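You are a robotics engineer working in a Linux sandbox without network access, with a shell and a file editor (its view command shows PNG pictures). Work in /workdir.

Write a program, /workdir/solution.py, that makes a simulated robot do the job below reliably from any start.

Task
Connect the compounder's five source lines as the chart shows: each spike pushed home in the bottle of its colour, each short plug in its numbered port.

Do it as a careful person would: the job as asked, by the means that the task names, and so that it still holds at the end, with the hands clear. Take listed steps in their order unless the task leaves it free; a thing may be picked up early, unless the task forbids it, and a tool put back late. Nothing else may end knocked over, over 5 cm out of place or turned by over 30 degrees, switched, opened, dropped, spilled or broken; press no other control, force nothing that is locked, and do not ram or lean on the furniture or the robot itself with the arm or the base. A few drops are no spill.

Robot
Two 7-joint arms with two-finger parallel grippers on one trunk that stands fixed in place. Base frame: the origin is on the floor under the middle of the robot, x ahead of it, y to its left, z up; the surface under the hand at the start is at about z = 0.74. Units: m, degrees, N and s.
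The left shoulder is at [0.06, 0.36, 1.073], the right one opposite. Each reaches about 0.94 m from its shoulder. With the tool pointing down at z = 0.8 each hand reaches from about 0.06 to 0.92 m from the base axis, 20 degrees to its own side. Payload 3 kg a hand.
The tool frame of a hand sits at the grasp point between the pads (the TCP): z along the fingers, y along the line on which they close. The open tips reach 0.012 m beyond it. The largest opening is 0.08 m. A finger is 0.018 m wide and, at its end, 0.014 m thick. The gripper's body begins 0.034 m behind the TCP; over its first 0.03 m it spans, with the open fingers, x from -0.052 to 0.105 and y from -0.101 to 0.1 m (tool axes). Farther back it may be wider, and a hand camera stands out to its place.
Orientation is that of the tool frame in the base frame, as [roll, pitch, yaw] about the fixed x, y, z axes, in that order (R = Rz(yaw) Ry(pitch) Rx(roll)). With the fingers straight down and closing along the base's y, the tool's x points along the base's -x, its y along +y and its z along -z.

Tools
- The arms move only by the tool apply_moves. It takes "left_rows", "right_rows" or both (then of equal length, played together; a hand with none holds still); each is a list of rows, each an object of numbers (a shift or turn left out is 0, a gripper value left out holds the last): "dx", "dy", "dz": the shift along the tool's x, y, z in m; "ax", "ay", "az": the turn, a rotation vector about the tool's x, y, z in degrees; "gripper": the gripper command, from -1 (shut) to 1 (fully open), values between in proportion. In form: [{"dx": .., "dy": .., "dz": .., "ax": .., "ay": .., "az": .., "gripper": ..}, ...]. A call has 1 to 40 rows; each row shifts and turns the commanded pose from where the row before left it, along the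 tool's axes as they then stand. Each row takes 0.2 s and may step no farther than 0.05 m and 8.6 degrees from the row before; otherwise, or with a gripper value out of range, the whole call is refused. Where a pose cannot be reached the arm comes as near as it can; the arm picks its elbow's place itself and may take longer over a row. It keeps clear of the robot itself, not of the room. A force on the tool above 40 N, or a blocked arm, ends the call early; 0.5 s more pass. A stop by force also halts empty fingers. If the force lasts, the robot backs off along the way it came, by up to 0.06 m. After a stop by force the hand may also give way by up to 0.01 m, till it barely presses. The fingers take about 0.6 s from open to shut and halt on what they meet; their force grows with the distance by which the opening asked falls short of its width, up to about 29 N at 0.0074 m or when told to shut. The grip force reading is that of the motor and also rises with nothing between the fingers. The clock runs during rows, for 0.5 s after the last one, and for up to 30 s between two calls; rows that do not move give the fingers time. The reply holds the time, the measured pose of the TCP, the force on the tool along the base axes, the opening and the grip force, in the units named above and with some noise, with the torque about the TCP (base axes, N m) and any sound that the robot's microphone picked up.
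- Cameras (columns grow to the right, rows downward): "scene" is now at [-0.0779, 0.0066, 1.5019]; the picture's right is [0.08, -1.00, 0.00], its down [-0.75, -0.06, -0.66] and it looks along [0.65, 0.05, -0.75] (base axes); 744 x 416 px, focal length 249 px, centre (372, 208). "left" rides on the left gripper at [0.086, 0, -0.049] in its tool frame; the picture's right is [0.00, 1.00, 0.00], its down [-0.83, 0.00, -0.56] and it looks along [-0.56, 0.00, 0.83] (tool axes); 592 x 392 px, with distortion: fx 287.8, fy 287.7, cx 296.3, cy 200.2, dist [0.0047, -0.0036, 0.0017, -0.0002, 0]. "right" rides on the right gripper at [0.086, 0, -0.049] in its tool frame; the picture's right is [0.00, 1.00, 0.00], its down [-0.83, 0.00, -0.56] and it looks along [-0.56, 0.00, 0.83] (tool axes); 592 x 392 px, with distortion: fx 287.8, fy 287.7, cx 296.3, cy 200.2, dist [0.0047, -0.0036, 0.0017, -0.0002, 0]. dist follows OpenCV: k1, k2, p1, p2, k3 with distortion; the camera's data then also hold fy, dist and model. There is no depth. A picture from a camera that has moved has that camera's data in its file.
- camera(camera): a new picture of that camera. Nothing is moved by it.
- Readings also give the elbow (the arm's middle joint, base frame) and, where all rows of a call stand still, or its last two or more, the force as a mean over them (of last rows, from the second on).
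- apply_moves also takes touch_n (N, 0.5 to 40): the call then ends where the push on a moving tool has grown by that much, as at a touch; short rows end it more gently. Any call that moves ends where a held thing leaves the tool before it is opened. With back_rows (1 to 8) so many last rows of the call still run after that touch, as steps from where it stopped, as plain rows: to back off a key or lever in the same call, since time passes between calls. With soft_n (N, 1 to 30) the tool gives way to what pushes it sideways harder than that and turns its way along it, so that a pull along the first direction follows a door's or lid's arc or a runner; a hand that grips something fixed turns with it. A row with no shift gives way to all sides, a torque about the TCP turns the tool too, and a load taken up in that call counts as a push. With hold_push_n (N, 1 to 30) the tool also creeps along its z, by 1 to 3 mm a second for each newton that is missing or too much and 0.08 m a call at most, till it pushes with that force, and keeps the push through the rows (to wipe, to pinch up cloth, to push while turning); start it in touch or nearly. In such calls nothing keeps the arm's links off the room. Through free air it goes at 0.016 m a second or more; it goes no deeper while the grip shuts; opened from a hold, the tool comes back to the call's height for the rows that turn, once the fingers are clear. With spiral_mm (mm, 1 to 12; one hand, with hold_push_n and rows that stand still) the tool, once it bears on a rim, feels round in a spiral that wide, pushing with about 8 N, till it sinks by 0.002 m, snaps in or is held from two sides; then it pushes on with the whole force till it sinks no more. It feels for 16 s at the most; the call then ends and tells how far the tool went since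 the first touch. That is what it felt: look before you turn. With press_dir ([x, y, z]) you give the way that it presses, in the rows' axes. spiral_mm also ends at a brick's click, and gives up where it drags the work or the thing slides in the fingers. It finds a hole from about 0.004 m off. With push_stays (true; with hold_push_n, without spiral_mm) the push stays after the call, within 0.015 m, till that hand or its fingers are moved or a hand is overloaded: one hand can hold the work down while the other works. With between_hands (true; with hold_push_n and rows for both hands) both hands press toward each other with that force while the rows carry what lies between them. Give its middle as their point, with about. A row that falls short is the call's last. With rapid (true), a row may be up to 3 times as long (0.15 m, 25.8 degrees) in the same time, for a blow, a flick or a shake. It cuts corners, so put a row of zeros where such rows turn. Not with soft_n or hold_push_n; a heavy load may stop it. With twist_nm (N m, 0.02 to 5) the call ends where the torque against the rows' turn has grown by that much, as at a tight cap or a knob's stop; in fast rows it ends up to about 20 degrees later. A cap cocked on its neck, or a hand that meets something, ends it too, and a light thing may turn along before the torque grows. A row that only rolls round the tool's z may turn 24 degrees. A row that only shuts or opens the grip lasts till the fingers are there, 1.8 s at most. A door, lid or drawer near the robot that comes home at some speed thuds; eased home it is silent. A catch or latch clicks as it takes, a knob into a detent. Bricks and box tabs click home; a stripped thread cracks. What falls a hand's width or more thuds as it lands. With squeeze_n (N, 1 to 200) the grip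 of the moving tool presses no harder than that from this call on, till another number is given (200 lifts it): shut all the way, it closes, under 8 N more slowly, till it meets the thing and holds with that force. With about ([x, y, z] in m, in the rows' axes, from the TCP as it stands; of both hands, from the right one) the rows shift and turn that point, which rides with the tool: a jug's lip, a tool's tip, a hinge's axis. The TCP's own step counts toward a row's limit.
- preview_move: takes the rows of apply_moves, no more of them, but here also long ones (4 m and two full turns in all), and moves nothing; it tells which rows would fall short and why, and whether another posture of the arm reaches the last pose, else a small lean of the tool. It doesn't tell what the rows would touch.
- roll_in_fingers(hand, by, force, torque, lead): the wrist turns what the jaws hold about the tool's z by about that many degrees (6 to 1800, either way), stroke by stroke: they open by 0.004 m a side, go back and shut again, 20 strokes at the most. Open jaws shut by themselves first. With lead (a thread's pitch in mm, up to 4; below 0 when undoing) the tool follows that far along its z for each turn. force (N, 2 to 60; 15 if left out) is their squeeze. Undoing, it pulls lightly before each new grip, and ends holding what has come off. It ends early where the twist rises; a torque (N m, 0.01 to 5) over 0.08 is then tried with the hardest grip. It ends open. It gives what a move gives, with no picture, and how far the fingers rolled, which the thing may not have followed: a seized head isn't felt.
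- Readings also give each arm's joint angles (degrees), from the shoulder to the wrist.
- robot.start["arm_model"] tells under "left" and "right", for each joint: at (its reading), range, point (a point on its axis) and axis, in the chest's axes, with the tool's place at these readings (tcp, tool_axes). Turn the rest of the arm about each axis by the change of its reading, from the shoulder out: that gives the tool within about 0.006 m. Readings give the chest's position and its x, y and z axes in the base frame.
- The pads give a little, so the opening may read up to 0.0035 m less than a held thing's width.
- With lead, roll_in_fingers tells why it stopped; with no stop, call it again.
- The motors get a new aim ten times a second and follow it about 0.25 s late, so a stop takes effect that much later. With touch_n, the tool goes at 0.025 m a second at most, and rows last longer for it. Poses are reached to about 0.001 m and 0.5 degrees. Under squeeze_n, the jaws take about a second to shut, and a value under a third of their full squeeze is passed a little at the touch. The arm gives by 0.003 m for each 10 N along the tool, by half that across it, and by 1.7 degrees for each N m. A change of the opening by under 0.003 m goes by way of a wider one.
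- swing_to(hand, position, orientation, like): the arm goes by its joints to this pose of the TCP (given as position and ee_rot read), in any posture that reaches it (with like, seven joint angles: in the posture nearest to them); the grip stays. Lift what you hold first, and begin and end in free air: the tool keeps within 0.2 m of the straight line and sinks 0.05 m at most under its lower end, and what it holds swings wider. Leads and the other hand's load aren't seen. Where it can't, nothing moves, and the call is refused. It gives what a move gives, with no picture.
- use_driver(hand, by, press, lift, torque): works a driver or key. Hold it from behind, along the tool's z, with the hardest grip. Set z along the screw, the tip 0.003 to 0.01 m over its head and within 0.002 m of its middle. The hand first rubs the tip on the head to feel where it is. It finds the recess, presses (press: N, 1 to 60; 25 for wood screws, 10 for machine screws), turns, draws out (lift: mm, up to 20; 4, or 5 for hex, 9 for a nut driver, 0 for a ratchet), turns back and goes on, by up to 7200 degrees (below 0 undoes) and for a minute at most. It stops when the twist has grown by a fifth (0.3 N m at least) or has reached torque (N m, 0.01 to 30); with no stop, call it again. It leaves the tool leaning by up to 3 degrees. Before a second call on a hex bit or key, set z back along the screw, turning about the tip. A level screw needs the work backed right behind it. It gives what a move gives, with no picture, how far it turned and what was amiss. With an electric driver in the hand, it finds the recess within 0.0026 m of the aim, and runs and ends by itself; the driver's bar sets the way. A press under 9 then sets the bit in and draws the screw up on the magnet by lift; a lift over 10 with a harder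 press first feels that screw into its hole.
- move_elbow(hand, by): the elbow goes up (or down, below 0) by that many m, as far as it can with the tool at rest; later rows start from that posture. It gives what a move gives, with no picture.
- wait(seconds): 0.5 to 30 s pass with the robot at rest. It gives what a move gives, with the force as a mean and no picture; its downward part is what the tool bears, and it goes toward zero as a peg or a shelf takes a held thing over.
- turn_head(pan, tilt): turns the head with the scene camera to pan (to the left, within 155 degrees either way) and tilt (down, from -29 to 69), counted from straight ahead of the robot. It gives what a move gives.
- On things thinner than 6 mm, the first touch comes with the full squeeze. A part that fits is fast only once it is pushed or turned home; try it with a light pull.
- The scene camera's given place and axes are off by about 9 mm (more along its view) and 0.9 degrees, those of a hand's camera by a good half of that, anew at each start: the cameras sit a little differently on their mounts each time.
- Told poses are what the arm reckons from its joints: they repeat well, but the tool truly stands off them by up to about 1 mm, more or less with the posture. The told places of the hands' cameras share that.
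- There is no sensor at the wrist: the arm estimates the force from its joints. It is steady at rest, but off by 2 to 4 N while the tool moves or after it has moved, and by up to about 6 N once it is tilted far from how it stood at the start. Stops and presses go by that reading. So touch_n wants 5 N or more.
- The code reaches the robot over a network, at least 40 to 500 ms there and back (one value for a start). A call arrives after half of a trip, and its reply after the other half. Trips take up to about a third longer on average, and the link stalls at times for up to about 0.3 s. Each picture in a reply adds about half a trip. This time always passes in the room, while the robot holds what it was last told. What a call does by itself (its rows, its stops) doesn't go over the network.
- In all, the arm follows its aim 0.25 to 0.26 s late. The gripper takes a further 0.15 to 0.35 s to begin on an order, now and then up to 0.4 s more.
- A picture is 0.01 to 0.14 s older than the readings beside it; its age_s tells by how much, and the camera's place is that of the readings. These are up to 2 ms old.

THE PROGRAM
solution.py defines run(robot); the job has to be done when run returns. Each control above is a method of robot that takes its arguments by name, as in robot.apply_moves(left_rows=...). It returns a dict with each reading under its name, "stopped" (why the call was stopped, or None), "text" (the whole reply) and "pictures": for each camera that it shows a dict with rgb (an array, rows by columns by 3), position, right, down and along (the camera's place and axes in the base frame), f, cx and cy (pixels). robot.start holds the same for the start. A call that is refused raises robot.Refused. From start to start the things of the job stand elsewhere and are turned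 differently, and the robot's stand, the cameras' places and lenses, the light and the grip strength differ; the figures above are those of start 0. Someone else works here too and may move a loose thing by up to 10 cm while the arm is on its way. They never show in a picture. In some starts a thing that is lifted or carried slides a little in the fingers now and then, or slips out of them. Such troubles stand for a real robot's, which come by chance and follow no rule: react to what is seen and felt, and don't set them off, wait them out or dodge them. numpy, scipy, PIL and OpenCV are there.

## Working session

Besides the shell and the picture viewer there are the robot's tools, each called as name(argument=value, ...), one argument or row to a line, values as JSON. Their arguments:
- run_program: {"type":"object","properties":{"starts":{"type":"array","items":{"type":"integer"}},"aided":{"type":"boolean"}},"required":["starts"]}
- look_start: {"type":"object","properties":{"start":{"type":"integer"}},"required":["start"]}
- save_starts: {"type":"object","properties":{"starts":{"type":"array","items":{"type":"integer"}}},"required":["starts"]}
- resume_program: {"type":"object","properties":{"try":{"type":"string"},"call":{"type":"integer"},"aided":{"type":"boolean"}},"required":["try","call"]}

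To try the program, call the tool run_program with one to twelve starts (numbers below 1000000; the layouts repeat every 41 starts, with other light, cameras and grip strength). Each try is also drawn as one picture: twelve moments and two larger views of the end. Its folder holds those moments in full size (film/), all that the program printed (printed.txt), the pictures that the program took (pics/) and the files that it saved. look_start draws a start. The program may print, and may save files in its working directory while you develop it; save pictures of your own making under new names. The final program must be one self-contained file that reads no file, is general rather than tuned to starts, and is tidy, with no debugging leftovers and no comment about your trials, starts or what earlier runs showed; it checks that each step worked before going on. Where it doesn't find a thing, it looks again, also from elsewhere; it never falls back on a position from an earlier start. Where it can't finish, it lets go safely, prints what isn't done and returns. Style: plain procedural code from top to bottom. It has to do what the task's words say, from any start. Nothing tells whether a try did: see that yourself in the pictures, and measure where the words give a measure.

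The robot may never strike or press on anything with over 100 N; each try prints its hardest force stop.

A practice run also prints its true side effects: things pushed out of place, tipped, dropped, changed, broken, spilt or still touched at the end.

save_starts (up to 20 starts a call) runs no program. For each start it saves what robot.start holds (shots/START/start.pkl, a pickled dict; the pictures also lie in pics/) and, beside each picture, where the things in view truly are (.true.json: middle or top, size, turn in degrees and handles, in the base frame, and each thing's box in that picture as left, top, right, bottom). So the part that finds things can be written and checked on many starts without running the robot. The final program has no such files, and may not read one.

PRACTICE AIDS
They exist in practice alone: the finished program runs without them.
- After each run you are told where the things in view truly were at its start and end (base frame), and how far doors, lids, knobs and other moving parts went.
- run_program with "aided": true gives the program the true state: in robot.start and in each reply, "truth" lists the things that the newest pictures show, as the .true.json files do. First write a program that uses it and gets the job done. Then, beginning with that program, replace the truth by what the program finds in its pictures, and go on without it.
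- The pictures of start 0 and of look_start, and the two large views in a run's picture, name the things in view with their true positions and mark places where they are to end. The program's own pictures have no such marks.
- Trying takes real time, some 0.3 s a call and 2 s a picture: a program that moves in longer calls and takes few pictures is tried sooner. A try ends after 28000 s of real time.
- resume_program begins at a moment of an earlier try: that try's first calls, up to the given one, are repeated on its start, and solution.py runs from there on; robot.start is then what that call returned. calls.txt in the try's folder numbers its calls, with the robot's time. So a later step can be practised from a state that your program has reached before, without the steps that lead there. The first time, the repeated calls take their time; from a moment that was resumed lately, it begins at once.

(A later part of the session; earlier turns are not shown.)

View /workdir/v/a.png

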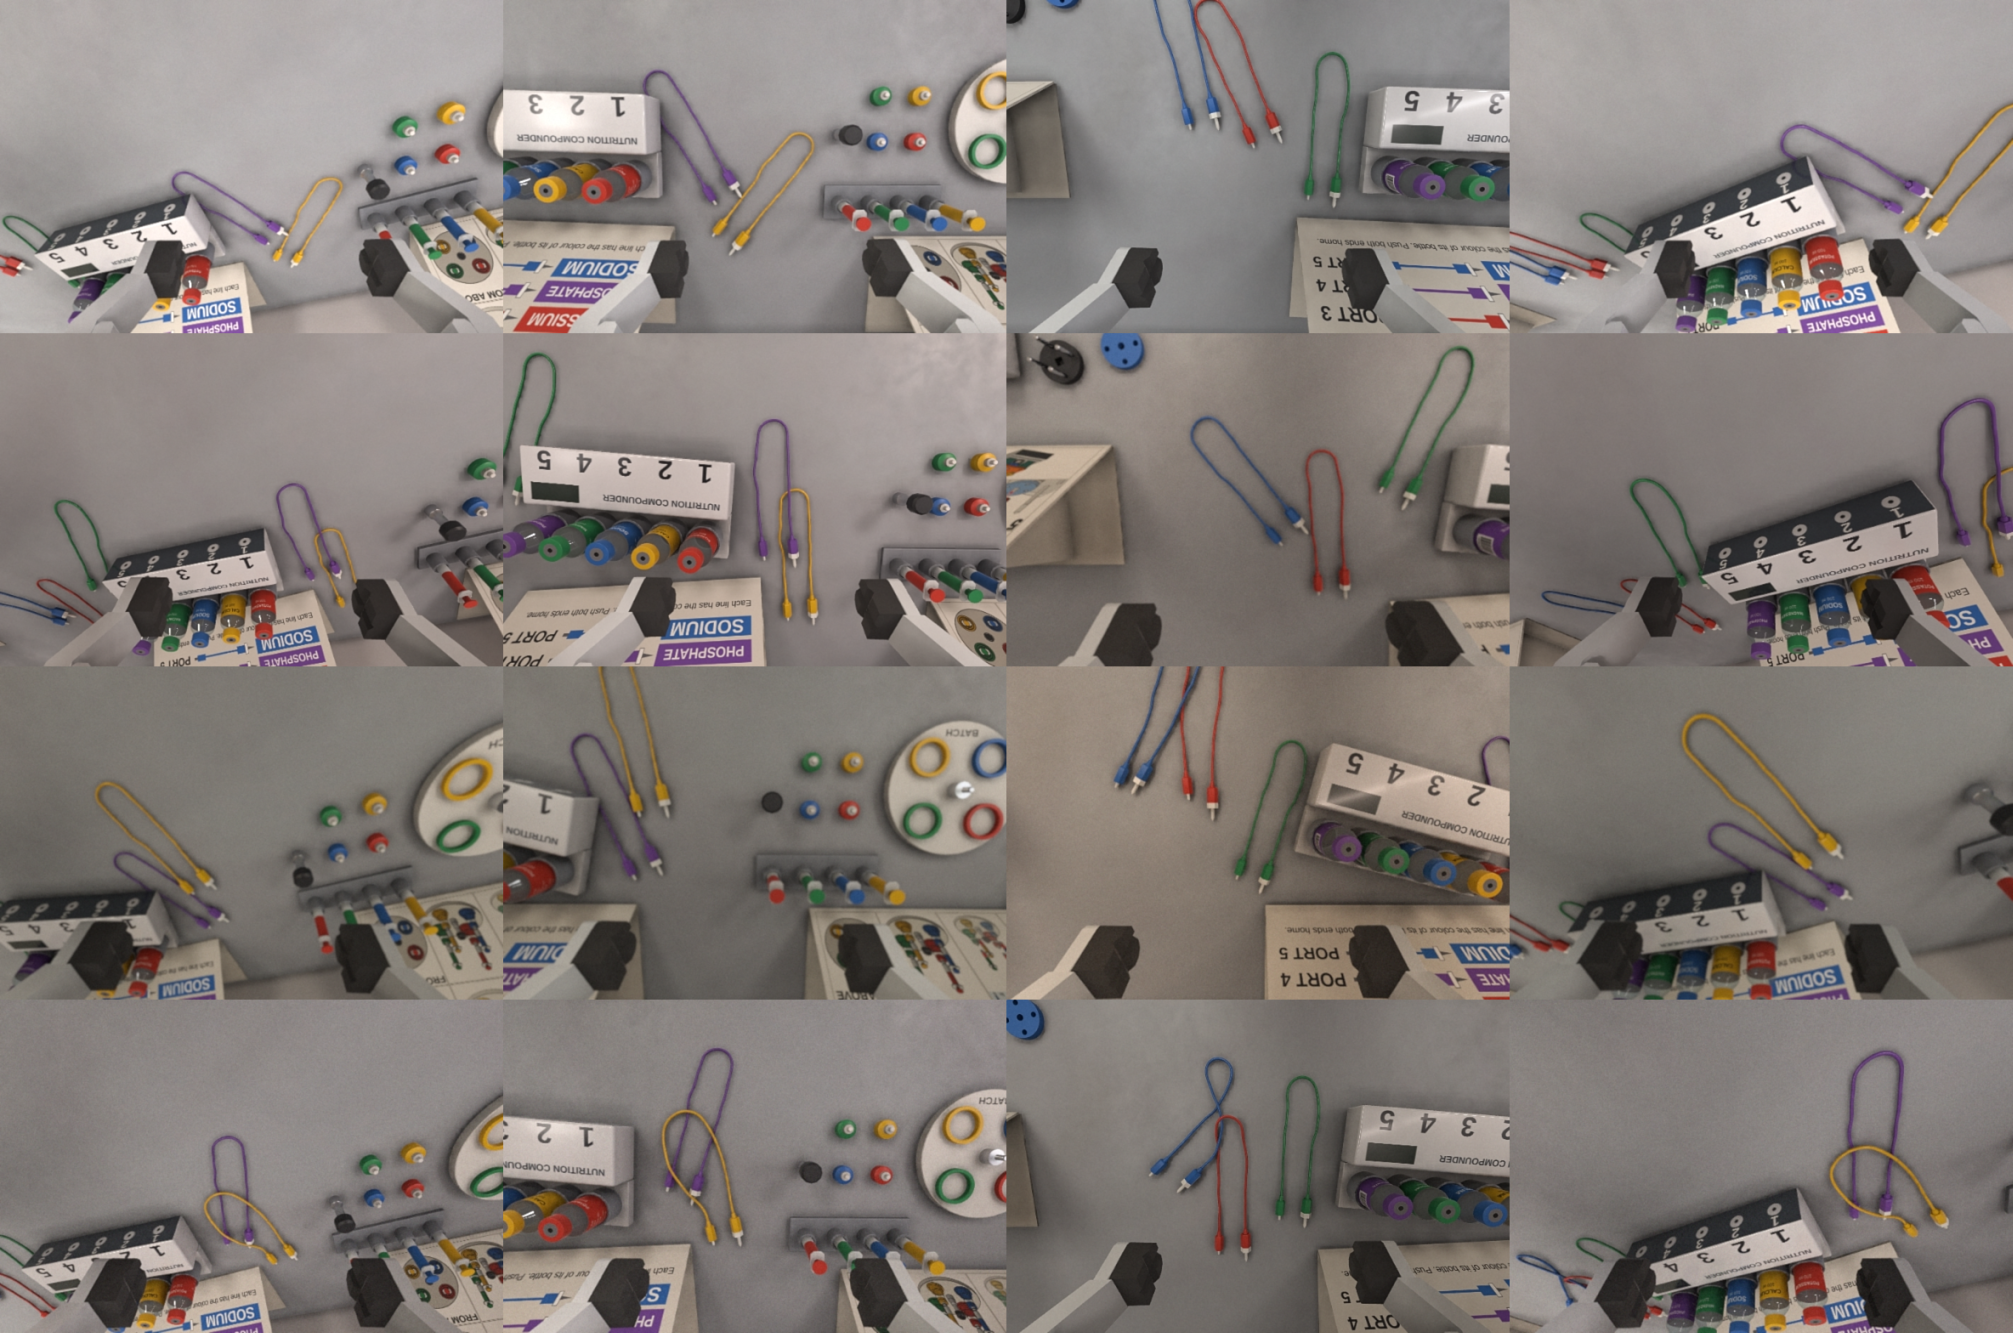

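```bash
cd /workdir; ls . dev runs v | head -120; cat dev/lib0.py; cat dev/e6.py
```

```text
.:
dev
pics
runs
shots
solution.py
start0
v

dev:
e1.py
e2.py
e3.py
e4.py
e5.py
e6.py
geo.py
geo2.py
geo3.py
kin.py
kin2.py
lib0.py
mont.py
x0.pkl

runs:
002_start1
003_start0
004_start0
005_start0
006_start0
007_start0
008_start0
008_start1
008_start11
008_start16
008_start17
008_start19
008_start2
008_start4
008_start5
008_start7
008_start8
008_start9

v:
a.png
b.png
left.png
right.png
import pickle
import numpy as np, cv2
from scipy.spatial.transform import Rotation as Ro
np.set_printoptions(precision=4,suppress=True,linewidth=200)
S={}
def rot(axis,deg): return Ro.from_euler(axis,deg,degrees=True).as_matrix()
def pose(hand,r=None):
    r=r or S['last']
    return np.array(r[hand+'_position'],float), Ro.from_euler('xyz',r[hand+'_ee_rot'],degrees=True).as_matrix()
def rows_to(p0,R0,p1,R1,step=0.04,ang=7.0,grip=None):
    rv=Ro.from_matrix(R0.T@R1).as_rotvec(degrees=True)
    n=max(1,int(np.ceil(max(np.linalg.norm(p1-p0)/step,np.linalg.norm(rv)/ang))))
    rows=[];R=R0.copy();dR=Ro.from_rotvec(rv/n,degrees=True).as_matrix()
    for i in range(n):
        d=R.T@(p1-p0)/n
        row=dict(dx=d[0],dy=d[1],dz=d[2],ax=rv[0]/n,ay=rv[1]/n,az=rv[2]/n)
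        row={k:float(v) for k,v in row.items()}
        if grip is not None: row['gripper']=grip
        rows.append(row);R=R@dR
    return rows
def move(hand,p,R=None,grip=None,step=0.04,ang=7.0,**kw):
    p0,R0=pose(hand)
    R=R0 if R is None else R
    rows=rows_to(p0,R0,np.array(p,float),R,step,ang,grip)
    for i in range(0,len(rows),40):
        r=S['robot'].apply_moves(**{hand+'_rows':rows[i:i+40]},**kw); S['last']=r
        if r['stopped']: break
    p1,R1=pose(hand)
    print('move',hand,'t',r['t'],p1,'err',(p1-p)*1000,round(np.degrees(Ro.from_matrix(R1.T@R).magnitude()),2),'F',r[hand+'_force'],'op',r[hand+'_opening'],'q',r[hand+'_joint angles'],'stop',r['stopped'],list(r['pictures']))
    return r
def swing(hand,p,R,like=None):
    kw={} if like is None else dict(like=[float(x) for x in like])
    r=S['robot'].swing_to(hand=hand,position=[float(x) for x in p],orientation=[float(x) for x in Ro.from_matrix(R).as_euler('xyz',degrees=True)],**kw); S['last']=r
    print('swing',hand,'t',r['t'],r[hand+'_position'],r[hand+'_joint angles'],r['stopped'])
    return r
def snap(cam,name):
    r=S['robot'].camera(camera=cam)
    if 'left_position' in r: S['last']=r
    pickle.dump(dict(r=dict(r),last={k:v for k,v in S['last'].items() if k!='pictures'}),open(name+'.pkl','wb'))
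    return r
DOWN=rot('y',180)            # camera on the robot's side
def tool(yaw,tilt,flip=False):
    # fingers lean by tilt toward the heading yaw; flip puts the camera on the far side
    R=rot('z',yaw)@rot('y',-tilt)@DOWN
    return R@rot('z',180) if flip else R
def truth(r,name):
    for t in r.get('truth',[]):
        if t['name']==name: return t
def inhand(r,hand,name):
    t=truth(r,name)
    if t is None: print('no truth',name); return
    p,R=pose(hand); print(name,{k:t[k] for k in t if k not in('name','box','size')},'in tool',R.T@(np.array(t['centre'])-p)*1000)
def grip(hand,width,**kw):
    r=S['robot'].apply_moves(**{hand+'_rows':[{'gripper':max(-1,width/0.04-1)}]},**kw); S['last']=r
    print('grip',r['t'],r[hand+'_opening'],r[hand+'_grasp_force'],r[hand+'_force'],r['stopped']); return r
def extra(r):
    return [l for l in r['text'].split('\n') if not l.startswith(('t:','left','right','chest','head'))]
def head(deg): return np.array([np.cos(np.radians(deg)),np.sin(np.radians(deg)),0])
Z=np.array([0,0,1.])
def step(hand,d,**kw):
    p,R=pose(hand); d=R.T@np.array(d,float)
    r=S['robot'].apply_moves(**{hand+'_rows':[dict(dx=float(d[0]),dy=float(d[1]),dz=float(d[2]))]},**kw); S['last']=r
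    print('step',r['t'],r[hand+'_position'],r[hand+'_force'],r[hand+'_ft_torque'],r[hand+'_opening'],extra(r)); return r
def move2(L,Rr,step=0.045,ang=8.0):
    ps={h:pose(h) for h in('left','right')}; T=dict(left=L,right=Rr)
    n=max(len(rows_to(*ps[h],np.array(T[h][0],float),T[h][1],step,ang)) for h in T)
    rows={}
    for h in T:
        p0,R0=ps[h]; p1=np.array(T[h][0],float); R1=T[h][1]
        rv=Ro.from_matrix(R0.T@R1).as_rotvec(degrees=True); R=R0.copy(); dR=Ro.from_rotvec(rv/n,degrees=True).as_matrix(); out=[]
        for i in range(n):
            d=R.T@(p1-p0)/n; out.append({k:float(v) for k,v in dict(dx=d[0],dy=d[1],dz=d[2],ax=rv[0]/n,ay=rv[1]/n,az=rv[2]/n).items()}); R=R@dR
        rows[h+'_rows']=out
    r=S['robot'].apply_moves(**rows); S['last']=r
    print(r['t'],[(np.round(np.array(r[h+'_position'])-T[h][0],4),r[h+'_joint angles']) for h in T],r['stopped'])
def run(robot):
    import time
    S['robot']=robot; S['last']=robot.start; print('wall',time.time())
    move2(([0.47,0.34,1.02],tool(-20,0)),([0.47,-0.30,1.02],tool(20,0)))
    c=None
    for cam in('scene','left','right'):
        r=snap(cam,cam+'0'); c=c or truth(r,'nutrition compounder')
    if c is None: print('none'); c=dict(centre=[0.69,0.03,0.77],yaw=-90)
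    yaw=c['yaw']+90; ex,ey=head(yaw),head(yaw+90); o=np.array(c['centre'])*[1,1,0]-0.08*ex
    w=o+0.02*head(0)
    move2((w+[0.08,0.30,1.06],tool(0,-25)),(w+[0.08,-0.33,1.06],tool(0,-25)))
    snap('left','left1'); snap('right','right1')
    move2((o-0.11*ex+0.14*ey+0.95*Z,tool(yaw-30,5)),(w+[-0.1,-0.45,1.03],tool(10,-10)))
    snap('left','left2'); snap('right','right2')
    move2((w+[-0.1,0.42,1.03],tool(-10,-10)),(o-0.11*ex-0.14*ey+0.95*Z,tool(yaw+30,5)))
    snap('left','left3'); snap('right','right3')
    print('wall',time.time())
```

```bash
cd /workdir; cat dev/kin.py dev/kin2.py dev/geo.py dev/geo2.py dev/mont.py
```

```text
import pickle, numpy as np
from scipy.spatial.transform import Rotation as Ro
from scipy.optimize import least_squares
np.set_printoptions(precision=3,suppress=True,linewidth=200)
d=pickle.load(open('/workdir/shots/0/start.pkl','rb'))
M=d['arm_model']; CH=np.array([0,0,1.073])
def fk(hand,q,all=False):
    m=M[hand]; R=np.eye(3); t=np.zeros(3); pts=[];axs=[]
    for i in range(7):
        a=np.array(m['axis'][i]); a=a/np.linalg.norm(a); p=np.array(m['point'][i])
        pts.append(R@p+t+CH); axs.append(R@a)
        Ri=Ro.from_rotvec(a*np.radians(q[i]-m['at'][i])).as_matrix()
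        t=t+R@(p-Ri@p); R=R@Ri
    out=(R@np.array(m['tcp'])+t+CH, R@np.array(m['tool_axes']).T)
    return out+(np.array(pts),np.array(axs)) if all else out
def ik(hand,p,R,q0,margin=4):
    lo,hi=np.array(M[hand]['range']).T
    def f(q):
        a,B=fk(hand,q); return np.r_[(a-p)*1000,Ro.from_matrix(B@R.T).as_rotvec()*300,(q-q0)*0.002]
    s=least_squares(f,np.clip(q0,lo+margin+.1,hi-margin-.1),bounds=(lo+margin,hi-margin),max_nfev=60)
    return s.x,np.linalg.norm(s.fun[:6])
def rot(axis,deg): return Ro.from_euler(axis,deg,degrees=True).as_matrix()
DOWN=rot('y',180)
def tool(yaw,tilt,flip=False):
    R=rot('z',yaw)@rot('y',-tilt)@DOWN
    return R@rot('z',180) if flip else R
if __name__=='__main__':
    print(fk('right',[9.7, 8.8, 27.9, 134.3, -58.7, 20.0, 79.6])[0], fk('left',[59.5, -27.4, -42.8, 151.6, 46.4, 41.9, -106.5])[0])
    for y in (-0.2,0,0.25):
      for x in (0.69,0.78):
        for yaw in (0,20,40):
          for tilt in (75,90):
            q=np.array(M['right']['at'])
            for tt in np.linspace(0,tilt,4):
                q,e=ik('right',np.array([x,y,0.89]),tool(yaw,tt),q)
            print(x,y,yaw,tilt,q.round(),round(e,1),fk('right',q,True)[2][[3,4]].ravel())
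import sys; sys.path.insert(0,'dev')
from kin import *
from multiprocessing import Pool
rng=np.random.default_rng(0)
def rodr(a,th):
    K=np.array([[0,-a[2],a[1]],[a[2],0,-a[0]],[-a[1],a[0],0]])
    return np.eye(3)+np.sin(th)[:,None,None]*K+(1-np.cos(th))[:,None,None]*(K@K)
def fkb(hand,Q):
    m=M[hand]; n=len(Q); R=np.tile(np.eye(3),(n,1,1)); t=np.zeros((n,3)); P=[];A=[]
    for i in range(7):
        a=np.array(m['axis'][i]); a=a/np.linalg.norm(a); p=np.array(m['point'][i])
        P.append(R@p+t+CH); A.append(R@a)
        Ri=rodr(a,np.radians(Q[:,i]-m['at'][i])); t=t+np.einsum('nij,nj->ni',R,p-Ri@p); R=R@Ri
    return R@np.array(m['tcp'])+t+CH, R@np.array(m['tool_axes']).T, np.stack(P,1), np.stack(A,1)
def ikb(hand,p,R,Q,it=60):
    lo,hi=np.array(M[hand]['range']).T
    for _ in range(it):
        a,B,P,A=fkb(hand,Q)
        e=np.c_[p-a,0.3*Ro.from_matrix(R@B.transpose(0,2,1)).as_rotvec()]
        J=np.concatenate([np.cross(A,a[:,None]-P),0.3*A],2).transpose(0,2,1)
        dq=np.einsum('nij,ni->nj',J,np.linalg.solve(J@J.transpose(0,2,1)+1e-4*np.eye(6),e[...,None])[...,0])
        dq*=np.minimum(1,0.4/np.abs(dq).max(1,keepdims=True).clip(1e-9))
        Q=np.clip(Q+np.degrees(dq),lo,hi)
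    return Q,np.linalg.norm(e,axis=1),P
if __name__=='__main__':
  hand='right'; lo,hi=np.array(M[hand]['range']).T
  for y in (-0.2,0,0.25):
   for x in (0.69,0.78):
    for yaw in (-20,0,20,40):
      Q,e,P=ikb(hand,np.array([x,y,0.885]),tool(yaw,90,True),rng.uniform(lo,hi,(400,7)))
      mg=np.minimum(Q-lo,hi-Q).min(1); ok=(e<5e-4)&(P[:,3,2]>1.0)&(Q[:,1]>-20)
      out=''
      for br in (np.abs(Q[:,4])<90,np.abs(Q[:,4])>=90):
        i=np.argmax(np.where(ok&br,mg,-1))
        out+= (f'{Q[i].round()} mg {mg[i]:.0f} el {P[i,3].round(2)} wr {P[i,4].round(2)} | ' if (ok&br).any() else 'none | ')
      print(x,y,yaw,out)
import pickle, glob, numpy as np, cv2
from scipy.spatial.transform import Rotation as Ro
from scipy.optimize import least_squares
from scipy import ndimage as ndi
np.set_printoptions(precision=4,suppress=True,linewidth=200)
V=[]
for f in sorted(glob.glob('runs/003_start0/r?.pkl')+glob.glob('runs/004_start0/r?.pkl')):
    d=pickle.load(open(f,'rb')); c=d['r']['pictures']['right']; r=d['last']
    R=Ro.from_euler('xyz',r['right_ee_rot'],degrees=True).as_matrix(); p=np.array(r['right_position'])
    C=np.array([c['right'],c['down'],c['along']]).T
    V.append(dict(f=f,c=c,R=R,p=p,C=C))
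    if __name__=='__main__': print(f,R.T@(c['position']-p),Ro.from_matrix(R.T@C).as_rotvec(degrees=True))
def proj(v,P,m=np.zeros(6)):
    c=v['c']; C=v['C']@Ro.from_rotvec(m[3:]).as_matrix(); o=c['position']+v['C']@m[:3]
    X=(np.atleast_2d(P)-o)@C; x,y=X[:,0]/X[:,2],X[:,1]/X[:,2]; k1,k2,p1,p2,k3=c['dist']; r2=x*x+y*y; g=1+k1*r2+k2*r2*r2
    return np.c_[c['f']*(x*g+2*p1*x*y+p2*(r2+2*x*x))+c['cx'], c['fy']*(y*g+p1*(r2+2*y*y)+2*p2*x*y)+c['cy']]
def rect(v,o,a,b,half,res,m=np.zeros(6)):
    nu,nv=int(half[0]/res),int(half[1]/res)
    U,W=np.meshgrid(np.arange(-nu,nu+1)*res,np.arange(-nv,nv+1)*res)
    uv=proj(v,o+U.reshape(-1,1)*a+W.reshape(-1,1)*b,m).astype(np.float32)
    return cv2.remap(v['c']['rgb'],uv[:,0].reshape(U.shape),uv[:,1].reshape(U.shape),cv2.INTER_CUBIC)
yaw=np.radians(10.4); ex=np.array([np.cos(yaw),np.sin(yaw),0]); ey=np.array([-ex[1],ex[0],0]); ez=np.array([0,0,1.]); c0=np.array([0.665,0.032,0.74])
if __name__=='__main__':
    ims=[rect(V[i],c0-0.08*ex+0.03*ez,-ey,-ez,(0.17,0.04),0.00025) for i in (0,1,2,3,9,10)]
    cv2.imwrite('v/a.png',np.vstack(ims)[:,:,::-1])
import sys; sys.path.insert(0,'dev')
from geo import *
def find(v,o,a,b,tmplf,m,search=0.006,res=0.00025,rad=0.0115):
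    im=rect(v,o,a,b,(rad+search,rad+search),res,m).astype(np.float32).mean(2)
    n=int(rad/res); U,W=np.meshgrid(np.arange(-n,n+1)*res,np.arange(-n,n+1)*res)
    T=cv2.GaussianBlur(tmplf(np.hypot(U,W)).astype(np.float32),(0,0),2)
    sc=cv2.matchTemplate(im,T,cv2.TM_CCOEFF_NORMED); _,mx,_,(i,j)=cv2.minMaxLoc(sc)
    if not(0<i<sc.shape[1]-1 and 0<j<sc.shape[0]-1): return None,0
    di=0.5*(sc[j,i-1]-sc[j,i+1])/(sc[j,i-1]-2*mx+sc[j,i+1]); dj=0.5*(sc[j-1,i]-sc[j+1,i])/(sc[j-1,i]-2*mx+sc[j+1,i])
    P=o+a*(i+di-(sc.shape[1]-1)/2)*res+b*(j+dj-(sc.shape[0]-1)/2)*res
    return proj(v,P,m)[0],mx
ring=lambda r:(r<0.010)*(r>0.0027)*1.0
sept=lambda r:(r>0.0025)*1.0
obs=[]
for k in (0,1,2,3,9,10):
    for i in range(5):
        uv,sc=find(V[k],c0-0.08*ex+0.032*ez+(2-i)*0.056*ey,ey,ez,ring,np.zeros(6))
        if sc>0.85: obs.append((k,0,i,uv))
for k in (2,3):
    for i in range(5):
        uv,sc=find(V[k],c0+0.044*ex+0.126*ez+(2-i)*0.057*ey,ey,ex,sept,np.zeros(6),rad=0.005)
        print(k,i,uv,sc)
        if sc>0.7: obs.append((k,1,i,uv))
def model(x,kind,i):
    e=np.array([np.cos(x[2]),np.sin(x[2]),0]); f=np.array([-e[1],e[0],0]); o=np.array([x[0],x[1],0])
    return o+(2-i)*x[4]*f+x[3]*ez if kind==0 else o+(2-i)*x[6]*f+x[5]*e+0.866*ez+x[7]*f
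for mode in ('cam','tcp'):
    if mode=='tcp':
        v0=V[0]; A=v0['R'].T@(v0['c']['position']-v0['p']); B=v0['R'].T@v0['C']
        for v in V: v['c']=dict(v['c'],position=v['p']+v['R']@A); v['C']=v['R']@B
    f=lambda x:np.concatenate([proj(V[k],model(x,kind,i),x[8:])[0]-uv for k,kind,i,uv in obs])
    s=least_squares(f,np.r_[0.586,0.018,0.18,0.772,0.056,0.124,0.057,0,np.zeros(6)],x_scale=0.001)
    print(mode,s.x,np.degrees(s.x[2]),np.sqrt(np.mean(s.fun**2)),len(obs)); print(np.sqrt(np.diag(np.linalg.inv(s.jac.T@s.jac)))*0.3)
    if mode=='cam': pickle.dump(s.x,open('dev/x0.pkl','wb'))
import sys,cv2,numpy as np
# usage: mont.py out scale cols files...
out,sc,cols=sys.argv[1],float(sys.argv[2]),int(sys.argv[3])
ims=[]
for f in sys.argv[4:]:
    im=cv2.imread(f); im=cv2.resize(im,None,fx=sc,fy=sc,interpolation=cv2.INTER_CUBIC if sc>1 else cv2.INTER_AREA)
    cv2.putText(im,f.split('/')[-1],(4,16),0,0.55,(0,255,255),1); ims.append(im)
H=max(i.shape[0] for i in ims);W=max(i.shape[1] for i in ims)
ims=[np.pad(i,((0,H-i.shape[0]),(0,W-i.shape[1]),(0,0))) for i in ims]
while len(ims)%cols: ims.append(ims[0]*0)
cv2.imwrite(out,np.vstack([np.hstack(ims[i:i+cols]) for i in range(0,len(ims),cols)]))
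```

View /workdir/start0/pics/000_scene.png

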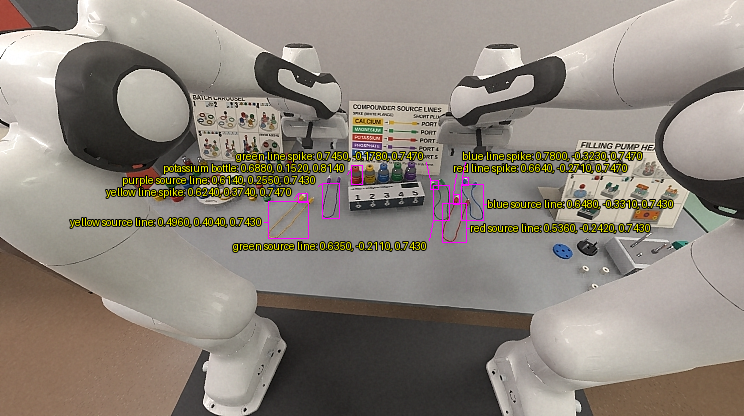

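```bash
cd /workdir; ls runs/008_start0 runs/008_start0/pics; python dev/mont.py v/a.png 1 3 runs/008_start{0,9,17}/pics/*_{left,right}.png 2>&1 | head; cat shots/0/pics/000_scene.true.json | head -80; ls shots/0 shots/0/pics
```

```text
runs/008_start0:
calls.txt
film
film.png
left0.pkl
left1.pkl
left2.pkl
left3.pkl
pics
printed.txt
right0.pkl
right1.pkl
right2.pkl
right3.pkl
scene0.pkl
solution.py

runs/008_start0/pics:
000_left.json
000_left.png
000_right.json
000_right.png
000_scene.json
000_scene.png
002_scene.json
002_scene.png
003_left.json
003_left.png
004_right.json
004_right.png
006_left.json
006_left.png
007_right.json
007_right.png
010_left.json
010_left.png
011_right.json
011_right.png
013_left.json
013_left.png
014_right.json
014_right.png
{"time_s": 0.0, "things": [{"name": "red source line", "centre": [0.536, -0.242, 0.743], "corners": [[0.45, -0.227, 0.742], [0.623, -0.302, 0.746], [0.634, -0.259, 0.747], [0.462, -0.198, 0.742]], "top_z": 0.747, "box": [442, 203, 466, 242]}, {"name": "red line spike", "centre": [0.664, -0.271, 0.747], "size": [0.017, 0.015, 0.052], "yaw": -113.0, "tilt": 90, "foot_top_z": [0.74, 0.755], "box": [453, 194, 459, 204]}, {"name": "red line plug", "centre": [0.645, -0.311, 0.746], "size": [0.015, 0.013, 0.035], "yaw": -113.0, "tilt": 90, "foot_top_z": [0.74, 0.753]}, {"name": "yellow source line", "centre": [0.496, 0.404, 0.743], "corners": [[0.413, 0.42, 0.742], [0.583, 0.344, 0.746], [0.595, 0.387, 0.747], [0.425, 0.454, 0.742]], "top_z": 0.747, "box": [268, 201, 308, 238]}, {"name": "yellow line spike", "centre": [0.624, 0.374, 0.747], "size": [0.017, 0.015, 0.052], "yaw": -113.0, "tilt": 90, "foot_top_z": [0.74, 0.755], "box": [298, 193, 307, 202]}, {"name": "yellow line plug", "centre": [0.605, 0.335, 0.746], "size": [0.015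, 0.013, 0.035], "yaw": -113.0, "tilt": 90, "foot_top_z": [0.74, 0.753]}, {"name": "blue source line", "centre": [0.648, -0.331, 0.743], "corners": [[0.566, -0.323, 0.742], [0.566, -0.355, 0.742], [0.737, -0.35, 0.746], [0.752, -0.309, 0.747]], "top_z": 0.747, "box": [461, 184, 483, 220]}, {"name": "blue line spike", "centre": [0.78, -0.323, 0.747], "size": [0.017, 0.015, 0.052], "yaw": -118.0, "tilt": 90, "foot_top_z": [0.74, 0.755], "box": [462, 177, 468, 185]}, {"name": "blue line plug", "centre": [0.757, -0.361, 0.746], "size": [0.015, 0.013, 0.035], "yaw": -118.0, "tilt": 90, "foot_top_z": [0.74, 0.753]}, {"name": "green source line", "centre": [0.635, -0.211, 0.743], "corners": [[0.55, -0.213, 0.742], [0.744, -0.229, 0.746], [0.744, -0.229, 0.746], [0.556, -0.181, 0.742]], "top_z": 0.747, "box": [433, 185, 449, 220]}, {"name": "green line spike", "centre": [0.745, -0.178, 0.747], "size": [0.017, 0.015, 0.052], "yaw": -61.0, "tilt": 90, "foot_top_z": [0.74, 0.755], "box": [430, 180, 438, 189]}, {"name": "green line plug", "centre": [0.764, -0.218, 0.746], "size": [0.015, 0.013, 0.035], "yaw": -61.0, "tilt": 90, "foot_top_z": [0.74, 0.753]}, {"name": "purple source line", "centre": [0.614, 0.255, 0.743], "corners": [[0.529, 0.267, 0.742], [0.533, 0.232, 0.742], [0.719, 0.241, 0.746], [0.71, 0.284, 0.747]], "top_z": 0.747, "box": [322, 183, 339, 218]}, {"name": "purple line spike", "centre": [0.742, 0.286, 0.747], "size": [0.017, 0.015, 0.052], "yaw": -86.0, "tilt": 90, "foot_top_z": [0.74, 0.755]}, {"name": "purple line plug", "centre": [0.743, 0.242, 0.746], "size": [0.015, 0.013, 0.035], "yaw": -86.0, "tilt": 90, "foot_top_z": [0.74, 0.753]}, {"name": "potassium bottle", "centre": [0.688, 0.152, 0.814], "size": [0.044, 0.044, 0.104], "yaw": -80.0, "tilt": 0, "foot_top_z":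 [0.762, 0.866], "box": [351, 165, 362, 184]}]}shots/0:
pics
start.pkl

shots/0/pics:
000_left.json
000_left.png
000_left.true.json
000_right.json
000_right.png
000_right.true.json
000_scene.json
000_scene.png
000_scene.true.json
```

```bash
cd /workdir; python dev/mont.py v/a.png 1 3 runs/008_start{0,9,17}/pics/{006_left,007_right,010_left}.png; python dev/mont.py v/b.png 1 2 runs/008_start{0,9,17,19}/pics/002_scene.png
```

```text
[ WARN:0@0.057] global loadsave.cpp:275 findDecoder imread_('runs/008_start17/pics/010_left.png'): can't open/read file: check file path/integrity
Traceback (most recent call last):
  File "/workdir/dev/mont.py", line 6, in <module>
    im=cv2.imread(f); im=cv2.resize(im,None,fx=sc,fy=sc,interpolation=cv2.INTER_CUBIC if sc>1 else cv2.INTER_AREA)
                         ~~~~~~~~~~^^^^^^^^^^^^^^^^^^^^^^^^^^^^^^^^^^^^^^^^^^^^^^^^^^^^^^^^^^^^^^^^^^^^^^^^^^^^^^^
cv2.error: OpenCV(4.12.0) /io/opencv/modules/imgproc/src/resize.cpp:4208: error: (-215:Assertion failed) !ssize.empty() in function 'resize'
```

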